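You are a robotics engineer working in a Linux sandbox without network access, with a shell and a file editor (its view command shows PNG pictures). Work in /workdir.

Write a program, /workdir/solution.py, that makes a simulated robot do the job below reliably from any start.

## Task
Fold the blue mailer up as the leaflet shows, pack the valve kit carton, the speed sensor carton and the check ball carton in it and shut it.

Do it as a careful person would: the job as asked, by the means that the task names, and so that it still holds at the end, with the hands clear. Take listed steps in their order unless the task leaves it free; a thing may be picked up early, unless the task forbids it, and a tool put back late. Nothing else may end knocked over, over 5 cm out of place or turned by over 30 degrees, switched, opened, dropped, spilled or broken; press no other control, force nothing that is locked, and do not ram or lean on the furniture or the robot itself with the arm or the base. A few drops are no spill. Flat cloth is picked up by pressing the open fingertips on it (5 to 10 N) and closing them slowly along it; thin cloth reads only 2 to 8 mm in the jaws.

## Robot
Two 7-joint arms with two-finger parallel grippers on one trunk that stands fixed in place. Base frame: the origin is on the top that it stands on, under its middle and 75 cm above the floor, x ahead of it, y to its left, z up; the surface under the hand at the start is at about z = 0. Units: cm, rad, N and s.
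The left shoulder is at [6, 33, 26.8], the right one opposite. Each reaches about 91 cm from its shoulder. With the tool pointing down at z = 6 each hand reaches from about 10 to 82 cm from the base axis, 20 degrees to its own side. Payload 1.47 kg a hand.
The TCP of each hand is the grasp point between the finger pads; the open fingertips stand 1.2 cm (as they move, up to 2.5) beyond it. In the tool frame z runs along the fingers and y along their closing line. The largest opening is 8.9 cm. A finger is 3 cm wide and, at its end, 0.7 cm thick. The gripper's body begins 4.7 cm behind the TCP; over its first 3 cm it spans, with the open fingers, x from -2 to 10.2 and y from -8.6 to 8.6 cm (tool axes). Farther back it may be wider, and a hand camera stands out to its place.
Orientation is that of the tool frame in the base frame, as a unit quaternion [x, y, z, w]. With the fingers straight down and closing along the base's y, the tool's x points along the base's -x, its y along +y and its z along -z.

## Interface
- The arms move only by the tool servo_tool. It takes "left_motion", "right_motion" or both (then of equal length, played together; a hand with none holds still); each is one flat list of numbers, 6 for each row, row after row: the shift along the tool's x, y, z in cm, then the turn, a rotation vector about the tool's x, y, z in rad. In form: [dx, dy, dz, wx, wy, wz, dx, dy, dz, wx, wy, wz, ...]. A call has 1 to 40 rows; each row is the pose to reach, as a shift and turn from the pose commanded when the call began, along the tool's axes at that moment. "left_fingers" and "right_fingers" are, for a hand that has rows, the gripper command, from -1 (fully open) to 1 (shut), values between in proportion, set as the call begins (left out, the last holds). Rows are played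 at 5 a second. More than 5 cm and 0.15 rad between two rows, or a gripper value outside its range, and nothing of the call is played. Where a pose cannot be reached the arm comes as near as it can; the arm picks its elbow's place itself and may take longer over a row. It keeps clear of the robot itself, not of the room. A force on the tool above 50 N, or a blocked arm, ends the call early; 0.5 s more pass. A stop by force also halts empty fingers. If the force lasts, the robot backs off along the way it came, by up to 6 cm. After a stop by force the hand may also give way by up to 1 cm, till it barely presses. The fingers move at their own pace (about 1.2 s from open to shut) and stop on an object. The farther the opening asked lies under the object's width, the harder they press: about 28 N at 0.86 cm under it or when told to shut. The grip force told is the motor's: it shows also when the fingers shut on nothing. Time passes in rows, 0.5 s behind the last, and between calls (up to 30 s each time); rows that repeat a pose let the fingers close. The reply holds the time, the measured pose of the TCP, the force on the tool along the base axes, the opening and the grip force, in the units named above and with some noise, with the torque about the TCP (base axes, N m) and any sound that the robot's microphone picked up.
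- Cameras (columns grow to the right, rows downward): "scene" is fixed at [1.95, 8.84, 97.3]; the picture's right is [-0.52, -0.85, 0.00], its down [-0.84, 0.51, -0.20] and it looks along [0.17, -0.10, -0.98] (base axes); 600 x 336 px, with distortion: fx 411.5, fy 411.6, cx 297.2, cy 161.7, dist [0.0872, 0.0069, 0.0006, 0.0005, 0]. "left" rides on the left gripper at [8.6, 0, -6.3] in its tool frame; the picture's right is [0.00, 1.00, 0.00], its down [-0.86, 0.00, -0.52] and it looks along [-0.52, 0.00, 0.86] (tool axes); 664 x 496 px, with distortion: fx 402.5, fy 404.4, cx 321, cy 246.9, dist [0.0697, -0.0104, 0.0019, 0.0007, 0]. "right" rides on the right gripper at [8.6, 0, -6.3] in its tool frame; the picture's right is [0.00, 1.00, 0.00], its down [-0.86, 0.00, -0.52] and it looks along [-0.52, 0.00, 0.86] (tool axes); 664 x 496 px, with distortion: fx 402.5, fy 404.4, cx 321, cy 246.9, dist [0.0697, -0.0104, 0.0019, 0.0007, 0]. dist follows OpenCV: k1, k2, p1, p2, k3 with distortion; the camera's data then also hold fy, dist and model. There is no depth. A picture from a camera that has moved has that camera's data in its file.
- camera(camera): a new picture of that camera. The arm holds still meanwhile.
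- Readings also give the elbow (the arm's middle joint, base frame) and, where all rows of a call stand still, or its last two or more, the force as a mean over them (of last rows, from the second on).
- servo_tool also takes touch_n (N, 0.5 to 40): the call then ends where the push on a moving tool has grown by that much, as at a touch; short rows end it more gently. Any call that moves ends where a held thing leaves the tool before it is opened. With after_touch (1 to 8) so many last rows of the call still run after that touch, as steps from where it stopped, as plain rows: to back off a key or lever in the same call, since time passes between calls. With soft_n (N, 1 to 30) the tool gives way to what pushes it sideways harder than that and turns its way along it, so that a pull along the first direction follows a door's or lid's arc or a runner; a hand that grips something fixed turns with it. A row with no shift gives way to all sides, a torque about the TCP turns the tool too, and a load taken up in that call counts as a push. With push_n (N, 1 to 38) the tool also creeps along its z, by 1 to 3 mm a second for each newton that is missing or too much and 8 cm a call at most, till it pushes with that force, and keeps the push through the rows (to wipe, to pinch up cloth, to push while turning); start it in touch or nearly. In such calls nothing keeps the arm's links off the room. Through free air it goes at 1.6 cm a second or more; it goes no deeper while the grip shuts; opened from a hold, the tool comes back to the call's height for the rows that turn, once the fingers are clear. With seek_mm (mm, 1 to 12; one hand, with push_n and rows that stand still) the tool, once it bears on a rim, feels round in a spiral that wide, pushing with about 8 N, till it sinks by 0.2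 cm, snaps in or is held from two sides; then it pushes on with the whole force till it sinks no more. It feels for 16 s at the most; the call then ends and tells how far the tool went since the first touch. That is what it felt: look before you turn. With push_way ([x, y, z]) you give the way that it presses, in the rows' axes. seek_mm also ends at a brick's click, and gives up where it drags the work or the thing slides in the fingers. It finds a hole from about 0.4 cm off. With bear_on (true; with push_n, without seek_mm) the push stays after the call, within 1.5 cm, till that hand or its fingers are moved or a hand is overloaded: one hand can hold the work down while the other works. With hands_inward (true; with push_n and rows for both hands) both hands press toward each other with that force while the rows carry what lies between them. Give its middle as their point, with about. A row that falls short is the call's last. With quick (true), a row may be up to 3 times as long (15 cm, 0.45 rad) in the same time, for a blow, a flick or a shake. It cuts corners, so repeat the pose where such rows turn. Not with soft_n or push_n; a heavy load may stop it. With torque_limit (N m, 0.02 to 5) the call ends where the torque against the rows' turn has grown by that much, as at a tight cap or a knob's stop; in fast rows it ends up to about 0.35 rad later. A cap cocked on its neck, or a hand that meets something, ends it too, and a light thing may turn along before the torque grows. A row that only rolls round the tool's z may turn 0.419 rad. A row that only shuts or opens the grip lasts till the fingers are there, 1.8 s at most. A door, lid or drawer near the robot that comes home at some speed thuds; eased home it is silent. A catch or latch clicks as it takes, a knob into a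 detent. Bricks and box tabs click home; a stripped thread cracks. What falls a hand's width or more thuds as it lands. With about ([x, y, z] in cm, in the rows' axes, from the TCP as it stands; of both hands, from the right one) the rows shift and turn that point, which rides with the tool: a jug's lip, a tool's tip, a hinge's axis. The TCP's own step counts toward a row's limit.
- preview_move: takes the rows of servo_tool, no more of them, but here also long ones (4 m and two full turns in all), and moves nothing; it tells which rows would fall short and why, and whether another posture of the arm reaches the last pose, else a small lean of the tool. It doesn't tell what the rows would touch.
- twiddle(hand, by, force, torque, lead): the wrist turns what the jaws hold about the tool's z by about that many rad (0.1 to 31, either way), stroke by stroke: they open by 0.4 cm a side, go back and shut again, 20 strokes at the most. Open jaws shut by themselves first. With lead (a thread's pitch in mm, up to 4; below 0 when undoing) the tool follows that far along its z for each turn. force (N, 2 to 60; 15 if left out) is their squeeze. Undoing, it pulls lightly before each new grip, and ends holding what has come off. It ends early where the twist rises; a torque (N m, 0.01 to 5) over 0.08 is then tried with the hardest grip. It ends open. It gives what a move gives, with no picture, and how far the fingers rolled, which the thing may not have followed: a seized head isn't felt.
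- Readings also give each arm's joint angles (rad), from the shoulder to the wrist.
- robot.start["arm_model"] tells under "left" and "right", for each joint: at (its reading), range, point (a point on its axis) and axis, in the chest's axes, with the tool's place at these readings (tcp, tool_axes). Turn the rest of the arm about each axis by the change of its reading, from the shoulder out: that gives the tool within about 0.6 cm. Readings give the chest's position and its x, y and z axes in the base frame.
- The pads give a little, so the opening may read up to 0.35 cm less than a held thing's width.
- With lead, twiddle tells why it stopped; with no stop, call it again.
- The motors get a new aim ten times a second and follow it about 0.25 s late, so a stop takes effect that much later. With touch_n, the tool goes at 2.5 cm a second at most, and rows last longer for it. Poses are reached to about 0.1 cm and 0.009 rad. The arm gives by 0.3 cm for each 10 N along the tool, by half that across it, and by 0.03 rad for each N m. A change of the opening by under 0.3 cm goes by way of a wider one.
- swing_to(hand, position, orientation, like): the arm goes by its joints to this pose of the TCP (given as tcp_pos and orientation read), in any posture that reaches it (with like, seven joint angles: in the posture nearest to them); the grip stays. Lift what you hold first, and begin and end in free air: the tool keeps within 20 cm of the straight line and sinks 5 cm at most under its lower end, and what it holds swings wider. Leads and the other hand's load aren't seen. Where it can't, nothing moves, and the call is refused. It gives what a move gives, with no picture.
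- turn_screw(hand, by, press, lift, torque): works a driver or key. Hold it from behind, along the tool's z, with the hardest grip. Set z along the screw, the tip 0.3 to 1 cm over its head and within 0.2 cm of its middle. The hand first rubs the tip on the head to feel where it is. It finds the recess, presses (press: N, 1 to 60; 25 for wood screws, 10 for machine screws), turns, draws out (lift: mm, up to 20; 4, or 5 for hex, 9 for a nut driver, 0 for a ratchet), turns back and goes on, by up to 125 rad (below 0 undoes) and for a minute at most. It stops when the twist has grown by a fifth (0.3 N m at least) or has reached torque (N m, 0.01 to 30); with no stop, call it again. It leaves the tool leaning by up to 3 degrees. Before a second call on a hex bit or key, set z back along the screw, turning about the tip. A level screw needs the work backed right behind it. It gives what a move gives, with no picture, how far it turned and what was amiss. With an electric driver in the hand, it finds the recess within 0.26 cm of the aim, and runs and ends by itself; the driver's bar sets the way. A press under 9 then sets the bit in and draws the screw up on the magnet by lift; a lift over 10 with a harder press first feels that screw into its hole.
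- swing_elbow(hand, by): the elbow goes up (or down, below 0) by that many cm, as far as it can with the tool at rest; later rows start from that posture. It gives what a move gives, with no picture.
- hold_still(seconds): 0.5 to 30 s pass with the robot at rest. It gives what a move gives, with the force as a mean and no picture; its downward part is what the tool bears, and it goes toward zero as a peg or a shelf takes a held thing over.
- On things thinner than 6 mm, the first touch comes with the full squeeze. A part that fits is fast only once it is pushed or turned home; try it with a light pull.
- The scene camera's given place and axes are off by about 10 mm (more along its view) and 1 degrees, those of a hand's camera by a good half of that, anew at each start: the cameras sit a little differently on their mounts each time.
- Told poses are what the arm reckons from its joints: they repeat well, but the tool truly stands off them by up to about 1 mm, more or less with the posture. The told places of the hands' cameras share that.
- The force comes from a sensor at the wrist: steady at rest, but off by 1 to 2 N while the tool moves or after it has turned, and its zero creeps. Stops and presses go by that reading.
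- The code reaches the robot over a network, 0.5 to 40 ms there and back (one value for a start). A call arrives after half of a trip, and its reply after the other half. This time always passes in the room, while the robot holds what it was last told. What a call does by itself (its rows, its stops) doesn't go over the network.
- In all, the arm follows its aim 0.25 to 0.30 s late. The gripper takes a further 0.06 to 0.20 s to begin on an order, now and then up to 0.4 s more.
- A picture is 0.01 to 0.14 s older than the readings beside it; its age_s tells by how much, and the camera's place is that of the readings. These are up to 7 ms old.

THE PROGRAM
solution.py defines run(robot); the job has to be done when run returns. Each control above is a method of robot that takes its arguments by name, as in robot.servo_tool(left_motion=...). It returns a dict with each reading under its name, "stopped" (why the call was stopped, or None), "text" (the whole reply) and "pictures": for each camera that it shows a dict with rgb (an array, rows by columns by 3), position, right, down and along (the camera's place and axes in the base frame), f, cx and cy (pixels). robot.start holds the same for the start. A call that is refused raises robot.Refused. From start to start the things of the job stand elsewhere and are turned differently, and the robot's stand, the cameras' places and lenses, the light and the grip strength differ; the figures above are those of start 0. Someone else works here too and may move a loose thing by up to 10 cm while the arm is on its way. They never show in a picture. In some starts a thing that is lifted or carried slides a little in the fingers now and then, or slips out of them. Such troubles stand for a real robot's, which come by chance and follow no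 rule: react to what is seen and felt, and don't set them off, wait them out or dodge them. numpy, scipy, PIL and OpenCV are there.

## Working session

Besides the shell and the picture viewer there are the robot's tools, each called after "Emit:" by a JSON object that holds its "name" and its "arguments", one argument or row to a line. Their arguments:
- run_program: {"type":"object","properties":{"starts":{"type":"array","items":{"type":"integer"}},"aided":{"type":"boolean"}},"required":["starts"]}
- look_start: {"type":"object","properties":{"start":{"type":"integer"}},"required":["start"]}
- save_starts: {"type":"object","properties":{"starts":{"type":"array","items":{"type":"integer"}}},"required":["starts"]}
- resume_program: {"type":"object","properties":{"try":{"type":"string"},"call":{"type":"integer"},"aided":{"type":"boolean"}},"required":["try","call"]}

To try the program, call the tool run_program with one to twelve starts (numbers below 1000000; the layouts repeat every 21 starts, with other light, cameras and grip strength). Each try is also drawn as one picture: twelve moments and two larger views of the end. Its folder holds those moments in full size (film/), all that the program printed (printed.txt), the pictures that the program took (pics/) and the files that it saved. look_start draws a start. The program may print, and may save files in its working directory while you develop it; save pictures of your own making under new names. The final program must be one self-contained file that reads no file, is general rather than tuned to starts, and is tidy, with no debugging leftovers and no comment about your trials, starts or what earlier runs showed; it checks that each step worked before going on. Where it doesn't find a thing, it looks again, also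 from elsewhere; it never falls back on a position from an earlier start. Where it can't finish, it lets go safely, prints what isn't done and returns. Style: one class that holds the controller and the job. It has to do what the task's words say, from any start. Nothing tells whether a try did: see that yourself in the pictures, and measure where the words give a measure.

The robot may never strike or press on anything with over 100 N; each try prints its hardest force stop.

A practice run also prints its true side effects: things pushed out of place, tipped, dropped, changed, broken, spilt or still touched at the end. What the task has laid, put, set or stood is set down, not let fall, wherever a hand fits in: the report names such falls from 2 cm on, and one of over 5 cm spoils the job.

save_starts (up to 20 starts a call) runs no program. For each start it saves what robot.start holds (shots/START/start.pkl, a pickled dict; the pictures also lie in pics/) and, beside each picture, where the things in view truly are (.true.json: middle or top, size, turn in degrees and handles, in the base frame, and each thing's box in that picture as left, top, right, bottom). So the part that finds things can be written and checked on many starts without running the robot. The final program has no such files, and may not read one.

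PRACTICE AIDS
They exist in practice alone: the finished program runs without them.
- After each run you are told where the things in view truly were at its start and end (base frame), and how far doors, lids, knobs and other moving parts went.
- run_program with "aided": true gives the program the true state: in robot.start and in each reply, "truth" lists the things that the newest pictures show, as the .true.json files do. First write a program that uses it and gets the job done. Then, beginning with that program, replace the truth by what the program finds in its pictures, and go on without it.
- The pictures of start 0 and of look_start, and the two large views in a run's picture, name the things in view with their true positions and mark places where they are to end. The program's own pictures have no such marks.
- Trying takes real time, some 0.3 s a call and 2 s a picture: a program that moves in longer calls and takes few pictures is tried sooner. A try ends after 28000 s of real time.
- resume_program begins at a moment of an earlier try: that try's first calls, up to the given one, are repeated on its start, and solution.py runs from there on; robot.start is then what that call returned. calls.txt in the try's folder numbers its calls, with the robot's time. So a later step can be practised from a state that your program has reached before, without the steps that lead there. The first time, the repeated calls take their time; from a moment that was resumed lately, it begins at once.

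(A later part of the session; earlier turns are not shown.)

```bash
cd /workdir && sed -n 283,326p src/e_fold.py; cat src/b_move.py
```

```text
            for more in (0, 4, 8):
                self.fold_ear(hand, end, far + more)
                self.state[name] = 76.
                self.look(hand, (-1, 15 * s, 14), SIDEWAYS[hand], {name: (20, 100)})
                if self.state[name] > 68:
                    break
            else:
                raise RuntimeError(f'the {name} does not stay folded')

    def raise_side(self, hand):
        """Roll the mailer, which the other hand grips, over the hand's side wall, so that this stands off the table."""
        s, holder = SIDE[hand], OTHER[hand]
        self.trace(hand, [(0, 19 * s, 18)], self.frame()[1].T @ self.aim[hand][1], step=3)
        self.travel(hand, (vec(26, 47 * s, 34), SIDEWAYS[hand]))
        self.slide(holder, 29, -5 * s)
        self.pivot(holder, (0, 9.3 * s, 0), (-s, 0, 0), [*range(4, 65, 4), *range(60, -1, -4)])
        self.state[hand + ' outer'] = 23.

    def side_pose(self, hand, out, z, gap):
        """The pose with the pad of the finger nearer to the middle at this distance out from it."""
        return self.at((0, SIDE[hand] * (out + gap / 2), z), FORWARD, gap)

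    def look_at_side(self, hand, creases):
        self.travel(hand, self.at((-1, 19 * SIDE[hand], 17), FORWARD))
        self.look(hand, creases={hand + ' outer': (0, 60), **creases})
        if self.state[hand + ' outer'] < 9:
            raise RuntimeError(f'the {hand} side wall stays flat')

    def plough_side(self, hand):
        """Raise the whole side panel to upright with the back of the inner finger."""
        def panel(angle):
            c, s = polar(angle)
            height = 13 * s - np.interp(angle, (30, 70), (1.5, 1.2))
            return self.side_pose(hand, 10 + 13 * c + HALF_CARD * s, max(.6, height), 5.8)

        rest = self.state[hand + ' outer']
        out, z = 13 * vec(*polar(rest)) + (10, -1.3)
        z = max(z, .6)
        self.go(hand, self.side_pose(hand, out + 1.5, z + 6, 5.8), self.side_pose(hand, out + 1.5, z, 5.8), gap=5.8)
        angles = *np.arange(rest + 3, 90, 5), 90
        self.go(hand, self.side_pose(hand, out + .2, z, 5.8), *map(panel, angles), step=1)
        self.state.update({hand + ' outer': 88., hand + ' strip': 6., hand + ' inner': 6.})

    def tuck_side(self, hand):
    # ---------------------------------------------------------------- moving

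    def pose(self, hand):
        return vec(*self.last[hand + '_tcp_pos']), Rotation.from_quat(self.last[hand + '_orientation']).as_matrix()

    def gap(self, hand):
        return self.last[hand + '_finger_gap']

    def load(self, hand):
        return np.linalg.norm(self.last[hand + '_ft_force'])

    def tip_height(self, hand):
        point, axes = self.pose(hand)
        return (point + axes @ fingertip(self.gap(hand)))[2]

    def frame(self):
        return vec(self.state['x'], self.state['y'], 0), turn(0, 0, self.state['yaw'])

    def at(self, point, axes, gap=0., finger=0):
        """The pose for a point and tool axes in the mailer's frame. The point is that between the
        fingertips, or with finger = 1 or -1 the tip of the pad on that side of the tool's y."""
        origin, frame = self.frame()
        return origin + frame @ (vec(*point) - axes @ (fingertip(gap) + (0, finger * gap / 2, 0))), frame @ axes

    def local(self, point):
        origin, frame = self.frame()
        return (point - origin) @ frame

    def moved(self, hand, shift):
        """The commanded pose, shifted along the mailer's axes."""
        return self.aim[hand][0] + self.frame()[1] @ vec(*shift), self.aim[hand][1]

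    def path(self, hand, poses, step):
        """Rows from the commanded pose through the given ones."""
        rows = [self.aim[hand]]
        for end, end_axes in poses:
            start, axes = rows[-1]
            twist = Rotation.from_matrix(axes.T @ end_axes).as_rotvec(degrees=True)
            count = max(1, int(np.ceil(max(np.linalg.norm(end - start) / step, np.linalg.norm(twist) / 7))))
            rows += [(start + (end - start) * k / count, axes @ turn(*twist * k / count)) for k in range(1, count + 1)]
        return rows[1:]

    def motion(self, hand, rows):
        start, axes = self.aim[hand]
        return [float(value) for point, row_axes in rows
                for value in (*axes.T @ (point - start), *Rotation.from_matrix(axes.T @ row_axes).as_rotvec())]

    def note_aim(self, hand, row, stop, pushed):
        """Keep track of the commanded pose, from which the rows count. A stop or a push shifts it off the
        last row by an amount that only shows once the hand is free of load."""
        point, axes = self.pose(hand)
        free, moved = self.load(hand) < 5.5, any(row[0] != self.aim[hand][0])
        missed = moved and np.linalg.norm(point - row[0]) > .25
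        known = not (stop or pushed or free and (hand in self.strained or missed))
        twist = Rotation.from_matrix(row[1].T @ axes).as_rotvec(degrees=True)
        share = 1 if 'now the measured' in stop or free and np.linalg.norm(twist) > 3 else .3 if free and moved else 0
        self.aim[hand] = row[0] if known else point, row[1] @ turn(*share * twist)
        if stop or pushed:
            self.strained.add(hand)
        elif free:
            self.strained.discard(hand)

    def play(self, paths, gaps=None, holding=False, **options):
        """Play rows for one hand or both, going on past any that is just out of reach.
        Returns whether a touch, or the loss of what is held, ended them."""
        count = max(map(len, paths.values()))
        paths = {hand: rows + rows[-1:] * (count - len(rows)) for hand, rows in paths.items()}
        fingers = {hand + '_fingers': float(1 - 2 * gap / WIDE) for hand, gap in (gaps or {}).items()}
        motions = {hand + '_motion': self.motion(hand, rows[:40]) for hand, rows in paths.items()}
        self.last = self.robot.servo_tool(**motions, **fingers, **options)
        self.holder = {hand: hold for hand, hold in self.holder.items() if hand not in paths}
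        self.heard += ' '.join(re.findall(r'heard: .*', self.last['text']))
        stop, short = self.last['stopped'] or '', ' '.join(re.findall(r'out of reach.*', self.last['text']))
        row = re.search(r'row (\d+)', stop or short)
        done = min(count, int(row.group(1)) if row else 40)
        for hand, rows in paths.items():
            self.note_aim(hand, rows[done - 1], stop, 'push_n' in options)
        lost = 'left the tool' in stop
        if self.bear_again(stop) or lost and not holding:
            done -= 1
        elif lost or stop and 'touch_n' in options:
            return True
        elif stop:
            raise RuntimeError(stop)
        if done == count:
            if short and any(np.linalg.norm(self.pose(hand)[0] - rows[-1][0]) > 1.5 for hand, rows in paths.items()):
                raise RuntimeError(short)
            return False
        rest = {hand: self.path(hand, rows[done:], 4.5) for hand, rows in paths.items()}
        return self.play(rest, holding=holding, **options)

    def go(self, hand, *poses, step=2., gap=None, **options):
        return self.play({hand: self.path(hand, poses, step)}, None if gap is None else {hand: gap}, **options)

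    def by(self, hand, *shift, **options):
        return self.go(hand, self.moved(hand, shift), **options)

    def grip(self, hand, gap, rows=4):
        """Set the fingers and tell the opening that they come to."""
        self.play({hand: [self.aim[hand]] * rows}, {hand: gap})
        return self.gap(hand)

    def push(self, hand, force, way, rows, **options):
        way = self.aim[hand][1].T @ self.frame()[1] @ vec(*way)
        self.play({hand: [self.aim[hand]] * rows}, push_n=force, push_way=[float(w) for w in way], **options)

    def lift(self, hand, height, **options):
        return self.by(hand, 0, 0, height, **options)

    def arc(self, hand, start, end):
        """Poses that lead round the hand's own shoulder, so that its camera never turns past that side."""
        def unfold(pose):
            point, axes = pose
            offset = point[:2] - SHOULDER[hand]
            heading = bearing(*offset)
            x, y, z = turn(0, 0, -heading) @ -axes[:, 2]
            lean, towards = bearing(z, np.hypot(x, y)), bearing(x, y)
            camera = bearing(*(tool(0, lean, towards).T @ turn(0, 0, -heading) @ axes)[0, :2])
            return vec(np.linalg.norm(offset), heading, point[2], camera, *lean * vec(*polar(towards)))

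        def fold(reach, heading, z, camera, x, y):
            point = vec(*(SHOULDER[hand] + reach * vec(*polar(heading))), z)
            return point, turn(0, 0, heading) @ tool(camera, np.hypot(x, y), bearing(x, y))

        a, b = unfold(start), unfold(end)
        count = int(1 + max(np.linalg.norm(end[0] - start[0]) / 2.8, (abs(b[1] - a[1]) + abs(b[3] - a[3])) / 6.5))
        return [fold(*(a + (b - a) * k / count)) for k in range(1, count + 1)]

    def travel(self, hand, pose, **options):
        return self.go(hand, *self.arc(hand, self.aim[hand], pose), step=3.5, **options)

    def travel_both(self, poses, gap=None):
        paths = {hand: self.path(hand, self.arc(hand, self.aim[hand], pose), 3.5) for hand, pose in poses.items()}
        self.play(paths, None if gap is None else dict.fromkeys(poses, gap))

    def settle_posture(self, hand):
        """Bring the arm, from wherever it starts, into the elbow-up posture in which it works."""
        point, axes = self.aim[hand]
        if point[0] > 32:
            y, height = SIDE[hand] * max(16, SIDE[hand] * point[1]), max(point[2], 30)
            self.go(hand, (vec(*point[:2], height), axes), (vec(32, y, height), axes), step=3, gap=0)
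        self.last = self.robot.swing_to(
            hand=hand, position=[32., 24. * SIDE[hand], 32.], like=[.3, -.75, 0., 2.5, 0., 1.4, .3],
            orientation=[float(q) for q in Rotation.from_matrix(tool(0)).as_quat()])
        self.aim[hand] = self.pose(hand)

    def swing_home(self, hand):
        self.travel(hand, (vec(31, 30 * SIDE[hand], 32), tool(0)))
        self.settle_posture(hand)

    def outermost_first(self):
        return sorted(SIDE, key=lambda hand: -SIDE[hand] * self.aim[hand][0][1])

    def unwind(self, hand):
        """Swing a free arm back if its shoulder has flipped over, which leaves the third joint near its stop."""
        if abs(self.last[hand + '_joint angles'][2]) > 2.1:
            point, axes = self.aim[hand]
            above = vec(*point[:2], max(point[2], 30)), axes
            self.go(hand, above, step=3)
            self.swing_home(hand)
            self.travel(hand, above)
            self.go(hand, (point, axes), step=3)

    def trace(self, hand, points, axes, opening=0., **options):
        """Take the fingertips through points in the mailer's frame."""
        return self.go(hand, *(self.at(point, axes, opening) for point in points), **options)

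    def hold_down(self, hand, point, axes, gap, force, height=0.):
        """Press the card on the table with the fingertips, till the hand is next moved."""
        self.trace(hand, [(*point, height + 6), (*point, height + 1.5)], axes, gap, gap=gap)
        if not self.lift(hand, -1.8, step=.15, touch_n=3):
            raise RuntimeError('there is nothing to hold down')
        self.bear(hand, force)

    def bear(self, hand, force):
        height = self.pose(hand)[0][2]
        self.push(hand, force, (0, 0, -1), 8, bear_on=True)
        self.holder = {hand: (height, force)}

    def bear_again(self, stop):
        """If this stop came from the hand that holds the work down, ease it and let it press anew, more lightly."""
        for hand, (height, force) in self.holder.items():
            if f'({hand} hand)' in stop and force > 14:
                self.aim[hand] = self.pose(hand)
                self.lift(hand, height - self.aim[hand][0][2])
                self.bear(hand, .8 * force)
                return True
        return False

    def pinch(self, hand, low=.12, high=.6):
        """Shut the fingers and tell whether they have card of the expected thickness."""
        try:
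            return low < self.grip(hand, 0, 6) < high
        except RuntimeError:
            return False

    def slide(self, hand, x, y, yaw=0.):
        """Slide the mailer that the hand grips to a place."""
        point, axes = self.aim[hand]
        twist = turn(0, 0, yaw - self.state['yaw'])
        self.go(hand, (vec(x, y, 0) + twist @ (point - self.frame()[0]), twist @ axes), step=1.2)
        self.state.update(x=x, y=y, yaw=yaw)

    def pivot(self, hand, point, axis, angles):
        """Turn the hand about a line in the mailer's frame, through angles counted from its pose."""
        origin, frame = self.frame()
        centre, (start, axes) = origin + frame @ vec(*point), self.aim[hand]
        turns = [turn(*frame @ vec(*axis) * angle) for angle in angles]
        self.go(hand, *((centre + each @ (start - centre), each @ axes) for each in turns), step=3)
```

```bash
cd /workdir && cat src/c_see.py
```

```text
    # ---------------------------------------------------------------- seeing

    def picture(self, hand):
        """A hand camera's picture, with the points where blue card meets the brown of table or cut edge."""
        view = dict(self.robot.camera(camera=hand)['pictures'][hand], hand=hand)
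        colour = cv2.GaussianBlur(view['rgb'].astype(np.float32), (0, 0), .9)
        red, blue = colour[..., 0], colour[..., 2]
        table = blue < .75 * red - 4
        if table.mean() > .05:
            blue = blue * np.clip(.52 / np.median(blue[table] / red[table]), .8, 1.1)
        blueness = view['blueness'] = np.maximum((blue - red) / (blue + red + 12), np.minimum(18 - red, -1) / 120)
        card = (blueness > 0).astype(np.uint8)
        rows, columns = np.nonzero((card - cv2.erode(card, np.ones((3, 3), np.uint8)))[4:-4, 4:-4])
        pixels = np.stack([columns, rows], 1) + 4.
        smooth = cv2.GaussianBlur(np.clip(blueness, -.3, .3), (0, 0), 1.6)
        slope = np.stack([self.sample(np.gradient(smooth, axis=axis), pixels) for axis in (1, 0)], 1)
        out = -slope / (np.linalg.norm(slope, axis=1, keepdims=True) + 1e-9)
        profile = self.sample(blueness, pixels[:, None] + np.arange(-3, 5)[:, None] * out[:, None])
        crisp = (profile[:, :2].min(1) > .2) & (profile[:, 5:].min(1) < -.15)
        crossing = np.clip(profile[:, 3] / np.maximum(profile[:, 3] - profile[:, 4], 1e-3), 0, 1.5)
        view['edge'], view['edge out'] = (pixels + crossing[:, None] * out)[crisp], out[crisp]
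        return view

    @staticmethod
    def sample(image, pixels):
        """The image's values at these pixels; 0 outside it."""
        flat = pixels.reshape(-1, 2).astype(np.float32)
        padded = np.concatenate([flat, np.zeros((1024 - len(flat) % 1024, 2), np.float32)]).reshape(-1, 1024, 2)
        return cv2.remap(image, padded, None, cv2.INTER_LINEAR).ravel()[:len(flat)].reshape(pixels.shape[:-1])

    @staticmethod
    def eye(view, state):
        """Where the camera truly is and how it is turned."""
        error = [state[name] for name in MOUNT[view['hand']]]
        axes = np.stack([view['right'], view['down'], view['along']], 1)
        return view['position'] + axes @ error[:3], axes @ turn(*error[3:])

    def project(self, view, state, points):
        position, axes = self.eye(view, state)
        ahead = (points - position) @ axes
        depth = np.maximum(ahead[..., 2], .1)
        x, y = np.clip(ahead[..., 0] / depth, -1.5, 1.5), np.clip(ahead[..., 1] / depth, -1.5, 1.5)
        k1, k2, p1, p2, k3 = view['dist']
        square = x * x + y * y
        gain = 1 + square * (k1 + square * (k2 + square * k3))
        return np.stack([view['f'] * (x * gain + 2 * p1 * x * y + p2 * (square + 2 * x * x)) + view['cx'],
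                         view['fy'] * (y * gain + 2 * p2 * x * y + p1 * (square + 2 * y * y)) + view['cy']], -1)

    def unproject(self, view, pixels, height):
        """The points at this height that the pixels show."""
        position, axes = self.eye(view, self.state)
        lens = np.array([[view['f'], 0, view['cx']], [0, view['fy'], view['cy']], [0, 0, 1]])
        flat = cv2.undistortPoints(pixels.reshape(-1, 1, 2).astype(float), lens, np.array(view['dist'])).reshape(-1, 2)
        rays = np.c_[flat, np.ones(len(flat))] @ axes.T
        return position + rays * (height - position[2]) / np.minimum(rays[:, 2:], -1e-3)

    @staticmethod
    def panel_poses(state):
        """Axes and origins that take each panel from the flat blank to where it is."""
        poses = {'base': (turn(0, 0, state['yaw']), vec(state['x'], state['y'], HALF_CARD))}
        for name, (parent, crease, out, _) in list(PANELS.items())[1:]:
            axes, origin = poses[parent]
            fold = turn(out[1] * state[name], -out[0] * state[name], 0)
            poses[name] = axes @ fold, origin + axes @ (vec(*crease, 0) - fold @ vec(*crease, 0))
        return [np.array(column) for column in zip(*poses.values())]

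    def place(self, state, panel, points):
        axes, origins = self.panel_poses(state)
        return np.einsum('nij,nj->ni', axes[panel], points) + origins[panel]

    def outline(self, view, state):
        """Which points of the card's rim the view should show; for these, their place on the panel,
        the way outwards across the line of sight, and whether no card lies behind."""
        axes, origins = self.panel_poses(state)
        position, _ = self.eye(view, state)
        eyes = np.einsum('kji,kj->ki', axes, position - origins)

        def cards_on_the_way(points):
            """Per panel, how far in front of each point the line of sight meets it."""
            rays = np.einsum('kji,nj->kni', axes, self.place(state, RIM_PANEL, points) - position)
            share = -eyes[:, None, 2] / (rays[..., 2] + 1e-9)
            crossing = eyes[:, None, :2] + share[..., None] * rays[..., :2]
            cell = np.clip(np.round(crossing * 10 + 300), 0, 599).astype(int)
            met = (PANEL_MAP[cell[..., 0], cell[..., 1]] == np.arange(len(PANELS))[:, None]) & (share > 0)
            return np.where(met, (1 - share) * distance, -np.inf)

        sight = eyes[RIM_PANEL] - RIM_POINT
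        distance = np.linalg.norm(sight, axis=1)
        sight /= distance[:, None]
        out = np.cross(sight, np.cross(RIM_OUT, (0, 0, 1)))
        out /= np.linalg.norm(out, axis=1, keepdims=True) + 1e-9
        out *= np.sign((out * RIM_OUT).sum(1, keepdims=True))
        points = RIM_POINT + HALF_CARD * np.where(RIM_CREASE[:, None], out, np.sign(sight) * (0, 0, 1))
        others = np.arange(len(PANELS))[:, None] != RIM_PANEL
        hidden = ((cards_on_the_way(points) > .5) & others).any(0)
        free = ~((cards_on_the_way(points + .4 * out) > -np.inf) & others).any(0)
        cut_shows = ~RIM_CREASE & ((sight * RIM_OUT).sum(1) * 2 * HALF_CARD * view['f'] / distance > 2.5)
        pixels = self.project(view, state, self.place(state, RIM_PANEL, points))
        framed = ((pixels > 4) & (pixels < np.array(view['blueness'].shape[::-1]) - 5)).all(1)
        buried = np.array([name in self.locked and name.endswith(('ear', 'inner')) for name in PANELS])[RIM_PANEL]
        shown = framed & ~hidden & ~buried & (free | cut_shows) & (abs(sight[:, 2]) > .08)
        return shown, points[shown], out[shown], free[shown]

    def votes(self, view, state, points, out, width):
        """For each point of an outline: 1 with card inside and table outside, -1 against that, else 0."""
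        inside, outside = (self.sample(view['blueness'], self.project(view, state, points + way * width * out))
                           for way in (-1, 1))
        return ((inside > .2) & (outside < -.15)).astype(int) - ((inside < -.15) | (outside > .3))

    def silhouette(self, view, state):
        shown, points, out, free = self.outline(view, state)
        inner, outer = (self.place(state, RIM_PANEL[shown][free], p[free]) for p in (points, points + out))
        return RIM_PANEL[shown][free], inner, outer - inner

    def agreement(self, views, state):
        """Per panel, how many points of the silhouette the pictures confirm, and how many they deny."""
        counts = np.zeros((2, len(PANELS)))
        for view in views:
            panel, points, out = self.silhouette(view, state)
            votes = self.votes(view, state, points, out, .3)
            counts += [np.bincount(panel, votes == vote, len(PANELS)) for vote in (1, -1)]
        return counts

    def search(self, views, state, reach, twist):
        """The state with the mailer at the place within reach where its silhouette fits best."""
        shifts = np.stack(np.meshgrid(*(np.arange(-r, r + .1) for r in reach), [0.]), -1).reshape(-1, 1, 3)
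        yaws = np.arange(-twist, twist + .1, 3)
        centre = vec(state['x'], state['y'], 0)
        score = np.zeros((len(yaws), len(shifts)))
        flat = not any(state[name] > 10 for name in CREASES)
        for view in views:
            if flat:
                points = self.place(state, RIM_PANEL, RIM_POINT)[~RIM_CREASE]
                out = RIM_OUT[~RIM_CREASE] @ turn(0, 0, state['yaw']).T
            else:
                _, points, out = self.silhouette(view, state)
            some = slice(None, None, 1 + len(points) // 90)
            for k, yaw in enumerate(yaws):
                twisted = turn(0, 0, yaw).T
                shifted = centre + (points[some] - centre) @ twisted + shifts
                votes = self.votes(view, state, shifted, out[some] @ twisted, .9)
                score[k] += np.where(votes < 0, -.3, votes).sum(1)
        k, n = np.unravel_index(score.argmax(), score.shape)
        return dict(state, x=state['x'] + shifts[n, 0, 0], y=state['y'] + shifts[n, 0, 1], yaw=state['yaw'] + yaws[k])

    def matches(self, view, state, window):
        """Pair the rim with the picture's edges up to window cm away. Returns each pair's panel, trust and
        miss, and a function that tells how far across the edge another state moves the rim's points."""
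        shown, points, out, _ = self.outline(view, state)

        def image(values, shift=0.):
            return self.project(view, values, self.place(values, RIM_PANEL[shown], points + shift))

        if not shown.any() or not len(view['edge']):
            return np.zeros(0, int), np.zeros(0), np.zeros(0), lambda values: np.zeros(0)
        pixels = image(state)
        across = (image(state, .1 * out) - pixels) * 10
        normal = (image(state, .1 * np.cross(RIM_OUT[shown], (0, 0, 1))) - pixels) @ [[0, 1], [-1, 0]]
        normal /= np.linalg.norm(normal, axis=1, keepdims=True) + 1e-9
        normal *= np.sign((normal * across).sum(1, keepdims=True))
        scale = np.maximum((normal * across).sum(1), 3)
        spread = 2.2 * window * np.median(scale)
        edges = cKDTree(np.c_[view['edge'], spread * view['edge out']])
        distance, nearest = edges.query(np.c_[pixels, spread * normal])
        miss = ((view['edge'][nearest] - pixels) * normal).sum(1) / scale
        trust = np.clip(1 - (miss / window) ** 2, 0, 1) ** 2 * (distance < 1.3 * window * scale + 2)
        return RIM_PANEL[shown], trust, miss, lambda values: ((image(values) - pixels) * normal).sum(1) / scale

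    def support(self, views, state, window=.3):
        """Per panel, how many points of its rim lie on edges in the pictures."""
        pairs = [self.matches(view, state, window)[:2] for view in views]
        return dict(zip(PANELS, sum(np.bincount(panel, trust, len(PANELS)) for panel, trust in pairs)))

    def fit(self, views, state, doubt):
        """The state with the values named in doubt moved till the card's edges lie on those in the pictures."""
        names, state = list(doubt), dict(state)
        prior, weight = vec(*(state[name] for name in names)), np.diag(1 / vec(*doubt.values()) ** 2)
        for window in (1.5, 1.5, 1., 1., .6, .6, .35, .35, .22, .22):
            matrix, pull = weight.copy(), weight @ (prior - [state[name] for name in names])
            for view in views:
                _, trust, miss, shift = self.matches(view, state, window)
                slopes = np.stack([shift({**state, name: state[name] + .01}) * 100 for name in names], 1)
                weighted = slopes.T * trust / max(.2, window / 2) ** 2
                matrix += weighted @ slopes
                pull += weighted @ miss
            for name, change in zip(names, np.linalg.solve(matrix, pull)):
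                state[name] += change
        return state

    def fits(self, views, state):
        confirmed, denied = self.agreement(views, state).sum(1)
        return confirmed >= 20 and denied <= .25 * confirmed

    def calibrate(self, views):
        """Find the flat blank, and from its known shape how the hand cameras sit on their mounts."""
        mounts = MOUNT['left'] + MOUNT['right']
        state = self.search(views[-2:], {**self.state, 'x': 12, 'y': 0, 'yaw': 0}, (14, 30), 36)
        doubt = {'x': 9, 'y': 9, 'yaw': 20, **dict.fromkeys(mounts, .6)}
        state = self.fit(views, {**state, **dict.fromkeys(mounts, 0.)}, doubt)
        found = all(self.fits(views[k:k + 2], state) or not self.agreement(views[k:k + 2], state)[1].any()
                    for k in range(0, len(views), 2)) and self.fits(views, state)
        if found:
            self.state = state
        return found

    def sweep(self, views, state, doubt, ranges):
        """The state with each crease that is named in ranges at the angle that the pictures bear out best."""
        for name, (low, high) in ranges.items():
            options = [state] + [{**state, name: angle} for angle in np.arange(low, high + 1, 3.)]
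            scores = [sum(self.support(views, option, .45).values()) for option in options]
            if max(scores) > scores[0] + 3:
                state = self.fit(views, options[int(np.argmax(scores))], {**doubt, name: 8})
        return state

    def locate(self, views, creases):
        """Update the mailer's place and creases. For each crease just worked on, creases gives the range of
        angles it may have. Returns whether the pictures bear the result out."""
        doubt = {name: 8 if name in creases else 3 for name in CREASES
                 if name in creases or self.state[name] and name not in self.locked}
        doubt.update(x=1.5, y=1.5, yaw=5)
        near = self.fit(views, self.state, doubt)
        state = self.sweep(views, near, doubt, creases)
        if not self.fits(views, state):
            state = near
        if not self.fits(views, state):
            far = self.fit(views, self.search(views, self.state, (12, 12), 24), doubt)
            state = self.sweep(views, far, doubt, creases)
        if not self.fits(views, state):
            denied = [name for name, count in zip(CREASES, self.agreement(views, near)[1, 1:]) if count > 2]
            loose = {name: (near[name] - 45, near[name] + 45) for name in denied if name not in self.locked}
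            state = self.sweep(views, near, doubt, loose)
        if not self.fits(views, state):
            return False
        self.state = state
        return True

    def look(self, hand, point=None, axes=None, creases=None):
        """Locate the mailer from a point in its frame, or from where the hand is; failing that, from higher up."""
        if point is not None:
            self.go(hand, self.at(point, axes), step=3)
            self.unwind(hand)
        for shift in ((0, 0, 5), (-3, 3 * SIDE[hand], 5), None):
            if self.locate([self.picture(hand)], creases or {}):
                return
            if shift:
                self.by(hand, *shift)
        raise RuntimeError('the mailer is not to be found')

    @staticmethod
    def colours(view):
        """Where a picture has the cartons' yellow, pale and red, and how bright it is, against the table's brown."""
        colour = cv2.GaussianBlur(view['rgb'].astype(np.float32), (0, 0), .8) + 6
        brown = view['blueness'] < -.15
        table = np.median(colour[brown], 0) if brown.mean() > .03 else vec(150, 115, 75)
        red, green, blue = np.moveaxis(np.log(colour / table), 2, 0)
        return ((blue - green < -.55) & (red - green < .2) & (green > -.7),
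                (blue - green > .22) & (view['blueness'] < .2) & (blue > -.3),
                (red - green > .45) & (red > -1.3), green)

    def spot_in_tray(self, view, name):
        """The points, as u and v, that a carton covers in that part of the tray which the front wall leaves in view."""
        grid = np.stack(np.meshgrid(np.arange(-2.7, 5.3, .1), np.arange(-8.5, 8.6, .1), [2.05]), -1)[:, :, 0]
        origin, frame = self.frame()
        pixels = self.project(view, self.state, origin + grid @ frame.T)

        def patch(mask):
            mask = cv2.morphologyEx(mask, cv2.MORPH_OPEN, np.ones((3, 3)))
            joined = cv2.dilate(mask, np.ones((7, 7)))
            outlines, _ = cv2.findContours(joined, cv2.RETR_EXTERNAL, cv2.CHAIN_APPROX_SIMPLE)
            if outlines:
                mask &= cv2.drawContours(np.zeros_like(mask), [max(outlines, key=cv2.contourArea)], 0, 1, -1)
                cv2.fillConvexPoly(mask, cv2.convexHull(cv2.findNonZero(mask)), 1)
            return mask

        yellow, pale, red = (self.sample(mask.astype(np.uint8), pixels) for mask in self.colours(view)[:3])
        yellow, red = patch(yellow), patch(red)
        patches = {'valve kit': yellow, 'speed sensor': patch(pale & ~yellow & ~red), 'check ball': red}
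        return grid[patches[name] > 0, :2]

    def spot_cartons(self, view):
        """The cartons that a picture shows whole: per name its place, bearing, size as it lies and misfit."""
        yellows, pales, reds, green = self.colours(view)
        blues = view['blueness'] > .2
        ground = ((view['blueness'] < -.15) & ~reds & ~yellows & ~pales) | blues
        labels = cv2.morphologyEx((reds | yellows).astype(np.uint8), cv2.MORPH_CLOSE, np.ones((21, 21), np.uint8)) > 0
        found = {}
        for mask in (reds, yellows, pales, pales & ~labels, reds | yellows | pales, yellows | pales | (green > .3)):
            mask = cv2.morphologyEx(mask.astype(np.uint8), cv2.MORPH_CLOSE, np.ones((5, 5), np.uint8))
            mask = cv2.morphologyEx(mask, cv2.MORPH_OPEN, np.ones((3, 3), np.uint8))
            for contour in cv2.findContours(mask, cv2.RETR_EXTERNAL, cv2.CHAIN_APPROX_SIMPLE)[0]:
                hull = cv2.convexHull(contour)
                left, top, width, height = cv2.boundingRect(hull)
                if (not 200 < cv2.contourArea(hull) < 60000 or min(left, top) < 2
                        or left + width > mask.shape[1] - 2 or top + height > mask.shape[0] - 2):
                    continue
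                region = cv2.fillConvexPoly(np.zeros_like(mask), hull, 1)
                ring = cv2.dilate(region, np.ones((15, 15), np.uint8)) > cv2.dilate(region, np.ones((5, 5), np.uint8))
                region = region > 0
                if ground[ring].mean() < .6 or mask[region].mean() < .5 or blues[region].mean() > .1:
                    continue
                name = ('check ball' if reds[region].mean() > .05 else
                        'valve kit' if yellows[region].mean() > .02 else 'speed sensor')
                if name == 'speed sensor':      # glare washes the print out: then only the place tells what it is
                    place = self.unproject(view, hull, 1.)[:, :2].mean(0)
                    known = [key for key, carton in self.cartons.items() if np.linalg.norm(carton['place'] - place) < 2]
                    if np.ptp(np.percentile(green[region], (8, 90))) < .3:
                        name = known[0] if known else None
                carton = name and self.fit_carton(view, hull.reshape(-1, 2), CARTONS[name])
                if carton and carton['misfit'] < found.get(name, {'misfit': ASLANT})['misfit']:
                    found[name] = carton
        return found

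    def fit_carton(self, view, hull, size):
        """The block of this size, lying flat or on its long side, whose picture best fills the hull.
        Its sides may be too dark to count, so the hull may end anywhere between top and foot."""
        centre, sides, angle = cv2.minAreaRect(self.unproject(view, hull, size[2] / 2)[:, :2].astype(np.float32))
        if not (-8 < centre[0] < 55 and abs(centre[1]) < 66 and .7 * size[0] < max(sides) < 2 * size[0]):
            return None
        ways = np.array(polar(np.arange(0, 360, 15)))
        reach = (hull @ ways).max(0) + .5
        pixel = np.linalg.norm(vec(*centre, 0) - view['position']) / view['f']
        corners = np.array(list(itertools.product((-.5, .5), (-.5, .5), (0, 1))))
        options = []
        for lying, handicap in ((vec(*size), 0), (vec(size[0], size[2], size[1]), .12)):
            def misses(place):
                points = (corners * lying) @ turn(0, 0, place[2]).T + vec(place[0], place[1], 0)
                spans = self.project(view, self.state, points) @ ways
                return (np.clip(reach, spans[1::2].max(0), spans.max(0)) - reach) * pixel

            for yaw in (angle, angle + 90):
                best = least_squares(misses, [*centre, yaw], x_scale=[1, 1, 20], max_nfev=15)
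                options.append({'place': best.x[:2], 'yaw': best.x[2], 'size': lying,
                                'misfit': np.sqrt(np.mean(best.fun ** 2)) + handicap})
        return min(options, key=lambda option: option['misfit'])

    def note_cartons(self, views, misfit=LEVEL):
        """Remember where these pictures show the cartons best. Returns the names of those seen."""
        best = {}
        for view in views:
            for name, carton in self.spot_cartons(view).items():
                if carton['misfit'] < best.get(name, {'misfit': misfit})['misfit']:
                    best[name] = carton
        self.cartons.update(best)
        return set(best)
```

```bash
cd /workdir && cat src/d_cartons.py; cat tmp/o3.py; cat dev/e.py; cat dev/full.py
```

```text
    # ---------------------------------------------------------------- cartons

    @staticmethod
    def corners(carton):
        half = np.array([(1, 1), (1, -1), (-1, -1), (-1, 1)]) * carton['size'][:2] / 2
        return carton['place'] + half @ turn(0, 0, carton['yaw'])[:2, :2].T

    def room(self, points, without):
        """How far these points stay from every loose carton but one."""
        room = 99.
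        for name, carton in self.cartons.items():
            if name != without and name not in self.packed:
                offsets = (points[:, :2] - carton['place']) @ turn(0, 0, carton['yaw'])[:2, :2]
                room = min(room, np.linalg.norm(np.maximum(abs(offsets) - carton['size'][:2] / 2, 0), axis=1).min())
        return room

    @staticmethod
    def grasp_pose(place, camera, lean, width, height=0.):
        """The pose that holds a carton low down by its sides, with the gripper leaning to its camera's side."""
        axes = tool(camera, lean, camera)
        return vec(*place, height + .2 + 1.5 * abs(polar(lean)[1])) - axes @ fingertip(width), axes

    def awkwardness(self, hand, name, place, camera, lean, width):
        """What speaks against a grasp: the arm's reach, the robot's own parts, the leaflet and other cartons."""
        point, axes = self.grasp_pose(place, camera, lean, width)
        wrist = (point - 28 * axes[:, 2])[:2] - SHOULDER[hand]
        cost = 2 * max(0, 23 - np.linalg.norm(wrist)) + .3 * max(0, abs(wrap(camera - bearing(*wrist))) - 150)
        spread = min(width + 2.6, WIDE) / 2
        # Balls round the fingers, knuckles, camera and wrist: x, y and z in the tool frame, and radius.
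        parts = np.array([(0, spread + .6, 1, 1.6), (0, -spread - .6, 1, 1.6),
                          (0, spread + 1.2, -5, 3.4), (0, -spread - 1.2, -5, 3.4),
                          (7.5, 0, -7, 3.3), (0, 0, -14, 5.5), (0, 0, -22, 5.5), (0, 0, -30, 6)])
        centres, radii = point + parts[:, :3] @ axes.T, parts[:, 3]
        for post, radius in (((0, 0), 5.5), ((4, 0), 4), (SHOULDER['left'], 7.5), (SHOULDER['right'], 7.5)):
            cost += 2 * max(0, (radii + radius - np.linalg.norm(centres[:, :2] - post, axis=1)).max())
        cost += 3 * max(0, (centres[:, 0] + radii - LEAFLET - centres[:, 2] / 2).max())
        cost += 2.5 * sum(np.linalg.norm(place - where) < 1.5 and abs(wrap(camera - way)) < 20 and abs(lean - tilt) < 10
                          for where, way, tilt in self.failed_grasps)
        fingers = np.concatenate([centres[:2] + k * axes[:, 0] for k in (-1.3, 0, 1.3)])
        return cost + 3 * max(0, 1.2 - self.room(fingers, name))

    @staticmethod
    def hand_for(carton):
        return 'left' if carton['place'][1] > 0 else 'right'

    def packing_grasp(self, name, carton):
        """Cost, hand, camera bearing, lean and width of the best grasp with which a carton can go into the tray."""
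        hand, width = self.hand_for(carton), carton['size'][1]
        return min((self.awkwardness(hand, name, carton['place'], camera, 8, width), hand, camera, 8, width)
                   for camera in (carton['yaw'], carton['yaw'] + 180))

    def any_grasp(self, name, carton):
        """The same for the best grasp of all."""
        hand, options = self.hand_for(carton), []
        for quarter, lean in itertools.product(range(4), (0, 8, 16, 24, 30, -12, -24)):
            camera, width = carton['yaw'] + 90 * quarter, carton['size'][1 - quarter % 2]
            cost = self.awkwardness(hand, name, carton['place'], camera, lean, width)
            options.append((cost + abs(lean) / 20 + 1.5 * (quarter % 2), hand, camera, lean, width))
        return min(options)

    def parking_place(self, name, hand, camera, lean, width):
        """Place and camera bearing for setting a held carton down beside the work, handy for packing."""
        held = self.cartons[name]
        card = self.place(self.state, RIM_PANEL, RIM_POINT)[:, :2]
        options = []
        places = itertools.product(np.arange(27, 35, 1.5), np.arange(32, 38.1, 1.5))
        for (x, y), bearing_there in itertools.product(places, range(0, 360, 30)):
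            there = dict(held, place=vec(x, y * SIDE[hand]), yaw=held['yaw'] + bearing_there - camera)
            corners = self.corners(there)
            if abs(corners[:, 1]).min() < WORK_WIDTH + .3 or corners[:, 0].max() > LEAFLET - 1.5:
                continue
            rim = np.concatenate([corners, (corners + np.roll(corners, 1, 0)) / 2, [there['place']]])
            cost = (self.awkwardness(hand, name, there['place'], bearing_there, lean, width)
                    + self.packing_grasp(name, there)[0] + 2 * max(0, 3.4 - self.room(rim, name))
                    + 3 * max(0, 4 - cKDTree(card).query(rim)[0].min()) - .04 * x)
            options.append((cost, bearing_there, there))
        return min(options, key=lambda option: option[0])[1:]

    def stand_by(self, hand):
        self.travel(hand, (vec(30, 30 * SIDE[hand], 26), SIDEWAYS[hand]))

    def find_carton(self, name):
        """Look for a carton that is not where it was: first from above the hands, then all over the table."""
        views = []
        for hand in sorted(SIDE, key=lambda hand: self.aim[hand][0][2]):
            point, axes = self.aim[hand]
            self.go(hand, (vec(*point[:2], max(point[2], 28)), axes), step=3)
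            views.append(self.picture(hand))
            if name in self.note_cartons(views[-1:]):
                return
        for x, y, z, camera in SURVEY:
            self.travel_both({hand: (vec(x, y * s, max(z, 28)), tool(camera * s)) for hand, s in SIDE.items()})
            views += [self.picture(hand) for hand in SIDE]
            if name in self.note_cartons(views[-2:]):
                return
        if name not in self.note_cartons(views, ASLANT):
            raise RuntimeError(f'the {name} carton is not to be found')

    def pick(self, name, choose):
        """Grip a carton on the table with the grasp that choose gives. Returns that grasp, or None."""
        before = self.cartons[name]
        _, hand, camera, lean, width = choose(name, before)
        if self.aim[OTHER[hand]][0][1] * SIDE[OTHER[hand]] < 26:
            self.stand_by(OTHER[hand])
        opening = min(width + 2.6, WIDE)
        self.travel(hand, self.grasp_pose(before['place'], camera, lean, width, 11), gap=opening)
        self.unwind(hand)
        if name not in self.note_cartons([self.picture(hand)]):
            point, axes = self.aim[hand]
            self.go(hand, (point + vec(*polar(camera), 1) * 4, axes))
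            if name not in self.note_cartons([self.picture(hand)], ASLANT):
                self.failed_grasps.append((before['place'], camera, lean))
                self.find_carton(name)
                return None
        carton = self.cartons[name]
        twist = wrap(2 * (carton['yaw'] - before['yaw'])) / 2
        shift = np.linalg.norm(carton['place'] - before['place'])
        if shift > 1.5 or abs(twist) > 12 or any(carton['size'] != before['size']):
            return None
        camera += twist
        self.go(hand, self.grasp_pose(carton['place'], camera, lean, width, 3.2), step=2.5)
        if self.go(hand, self.grasp_pose(carton['place'], camera, lean, width, .05), step=.5, touch_n=5):
            self.lift(hand, .5)
        if abs(self.grip(hand, width - .6, 5) - width) < .4:
            return hand, camera, lean, width
        self.failed_grasps.append((carton['place'], camera, lean))
        self.grip(hand, opening)
        self.lift(hand, 10)
        return None

    def transport(self, hand, width, poses, lowest=-.3):
        """Carry a carton through poses and set it down, the fingertips sinking no farther than lowest. If the way
        is blocked it is set down there, and if it comes down on a wall it is taken back. Returns whether it arrived."""
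        def held():
            return self.gap(hand) > width - .35

        try:
            arrived = not self.go(hand, *poses, step=2.5, holding=True)
        except RuntimeError:
            arrived = False
        if held():
            self.lift(hand, lowest - self.tip_height(hand), step=.3, touch_n=2.5, holding=True)
        if held() and self.tip_height(hand) > 5 and len(poses) > 1:
            self.transport(hand, width, poses[-2::-1])
            raise RuntimeError('the carton came down on a wall')
        arrived = arrived and held()
        self.grip(hand, min(width + .6, WIDE), 3)
        self.lift(hand, 2.5)
        return arrived

    def park(self, name):
        """Move a carton to the side, clear of the work."""
        for _ in range(GRASPS):
            grasp = self.pick(name, self.any_grasp)
            if grasp:
                hand, camera, lean, width = grasp
                bearing_there, there = self.parking_place(name, *grasp)
                raised = self.moved(hand, (0, 0, CARRY_HEIGHT))
                above, low = (self.grasp_pose(there['place'], bearing_there, lean, width, z) for z in (CARRY_HEIGHT, 2))
                arrived = self.transport(hand, width, [raised, *self.arc(hand, raised, above), low])
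                self.lift(hand, 9, step=3)
                if arrived:
                    self.cartons[name] = there
                    self.note_cartons([self.picture(hand)])
                    return
                self.find_carton(name)
        raise RuntimeError(f'the {name} carton could not be moved')

    def in_the_way(self):
        """The cartons that lie where the mailer is to be worked on, those farthest forward first."""
        names = [name for name, carton in self.cartons.items() if abs(self.corners(carton)[:, 1]).min() < WORK_WIDTH
                 or abs(carton['place'][1]) < WORK_WIDTH]
        return sorted(names, key=lambda name: -self.cartons[name]['place'][0])

    def approach_tray(self, hand):
        self.stand_by(OTHER[hand])
        self.travel(hand, self.at((-2, 24 * SIDE[hand], 19), FORWARD))
        self.look(hand, (-2, 9 * SIDE[hand], 14), FORWARD)

    def shift_tray(self, hand, y):
        """Slide the finished tray sideways by the wall on the hand's side."""
        self.approach_tray(hand)
        self.take_side_wall(hand, 4.3)
        self.slide(hand, 25, y)
        self.let_go(hand)
        self.trace(hand, [(-2, 26 * SIDE[hand], 19)], FORWARD, step=3)

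    def fetch(self, name):
        """Slide the tray away from a carton that has come to lie close by, and park that."""
        hand = self.hand_for(self.cartons[name])
        self.shift_tray(hand, -14 * SIDE[hand])
        self.find_carton(name)
        self.park(name)

    def nudge(self, hand, u, start, end):
        """Push the side of a carton in the tray from one v to another with the shut fingers."""
        way = np.sign(end - start)
        start, end = np.clip((start - 1.9 * way, end - 1.3 * way), -7.3, 7.3)
        axes = turn(2.5 * max(start, end, key=abs), 0, 0) @ PACKING
        self.trace(hand, [(u, start, 9), (u, start, 4.5)], axes)
        if not self.trace(hand, [(u, start, .9)], axes, step=.5, touch_n=5):
            self.trace(hand, [(u, end, .9)], axes, step=.5, touch_n=5)
        self.go(hand, self.moved(hand, (0, -.4 * way, .3)), self.moved(hand, (0, -.4 * way, 8)), step=3)

    def arrange(self, hand, name, v):
        """Bring a carton in the tray to v, out of the way of the wings. Returns whether it is in the tray."""
        for tries_left in (2, 1, 0):
            self.trace(hand, [(-2, 0, 13)], PACKING, step=3, gap=0)
            view = self.picture(hand)
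            self.locate([view], {})
            points = self.spot_in_tray(view, name)
            if len(points) < 500:
                return False
            low, high = points[:, 1].min(), points[:, 1].max()
            room = max(0, WING_ROOM - (high - low) / 2)
            shift = np.clip(v, -room, room) - (low + high) / 2
            if abs(shift) < .5 or not tries_left:
                return True
            side = low if shift > 0 else high
            self.nudge(hand, np.clip(points[:, 0].mean(), -2, 1.5), side, side + shift)

    def put_in(self, name, v):
        """Carry a carton into the tray, as near to v as the gripper fits. It counts as packed if it got that far."""
        if abs(self.cartons[name]['place'][1]) < 26:
            self.fetch(name)
        elif self.packing_grasp(name, self.cartons[name])[0] > 4:
            self.park(name)
        if abs(self.state['y']) > 3:
            self.shift_tray('left' if self.state['y'] < 0 else 'right', 0)
        grasp = self.pick(name, self.packing_grasp)
        if not grasp:
            return
        hand, _, _, width = grasp
        s, v = SIDE[hand], np.clip(v, -2.5, 2.5)
        raised = self.moved(hand, (0, 0, CARRY_HEIGHT))
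        way = self.arc(hand, raised, self.at((1.5, 22 * s, 3), tool(180), width))
        way += [self.at(point, PACKING, width)
                for point in ((.4, 15 * s, 2.8), (.4, 13.5 * s, OVER_WALL), (.4, v, OVER_WALL), (.4, v, 4.5))]
        # Between the other two cartons there is room only for the fingers' thin ends.
        self.transport(hand, width, [raised, *way], 1.45 if len(self.packed) == 2 else -.3)
        x, y, _ = self.aim[hand][0]
        if s * y < 20:
            self.packed.append(name)
            self.cartons[name]['place'] = vec(x, 14 * s)    # where to look if it is not in the tray after all
        self.lift(hand, max(0, 11 - self.tip_height(hand)), step=3)
        if name not in self.packed:
            self.find_carton(name)

    def pack(self, name, v):
        """Set a carton in the tray, push it the rest of the way to v and see that it is there."""
        if name in self.packed:
            self.approach_tray(self.hand_for(self.cartons[name]))
        for _ in range(GRASPS):
            if name not in self.packed:
                self.put_in(name, v)
            if name in self.packed:
                hand = self.hand_for(self.cartons[name])
                s = SIDE[hand]
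                if not self.arrange(hand, name, v):
                    self.packed.remove(name)
                self.go(hand, self.at((-2, 14 * s, 14), PACKING), self.at((1.5, 22 * s, 17), tool(180)), step=3)
            if name in self.packed:
                return
        raise RuntimeError(f'the {name} carton could not be packed')

exec(open('/workdir/dev/off.py').read())
import re,glob,os,time
C={126:['back'],133:['back'],130:['front'],131:['front'],128:['right outer','right strip','right inner','front','back'],129:['left outer','left strip','left inner']}
for s,cr in C.items():
    run='097_start%d'%s; L=open(f'/workdir/runs/{run}/log.txt').read().split('\n')
    k=max(i for i,l in enumerate(L) if l.startswith('INJECT in'))
    n=int([l for l in L[k:] if l.startswith('* ')][0].split()[1])
    j=MailerJob(Fake()); j.state=json.load(open(f'/workdir/runs/{run}/t{n:03d}.json'))['state']
    j.locked=pickle.load(open(sorted(glob.glob(f'/workdir/runs/{run}/step*.pkl'))[-1],'rb'))['locked']
    names=sorted(os.path.basename(p)[:-4] for p in glob.glob(f'/workdir/runs/{run}/pics/*.png'))
    pair=[(a,b) for a,b in zip(names,names[1:]) if a.endswith('left') and b.endswith('right') and int(b[:3])==int(a[:3])+1 and n-2<int(a[:3])][0]
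    views=[load(j,run,p) for p in pair]; t=time.time()
    print(s,pair,j.locate(views,dict.fromkeys(cr,(0,100))),round(time.time()-t,1),j.agreement(views,j.state).sum(1)); show(j)
"""edit helper: from e import R; R('file', old, new)"""
import glob
def R(f, old, new, count=1):
    p = glob.glob('/workdir/src/%s*.py' % f)[0] if len(f) == 1 else '/workdir/' + f
    s = open(p).read(); assert s.count(old) == count, (f, s.count(old), old[:70]); open(p, 'w').write(s.replace(old, new))
def run(robot):
    j = Dev(robot); j.run(); log('end', j.last['t'], _time.strftime('%T'))
```

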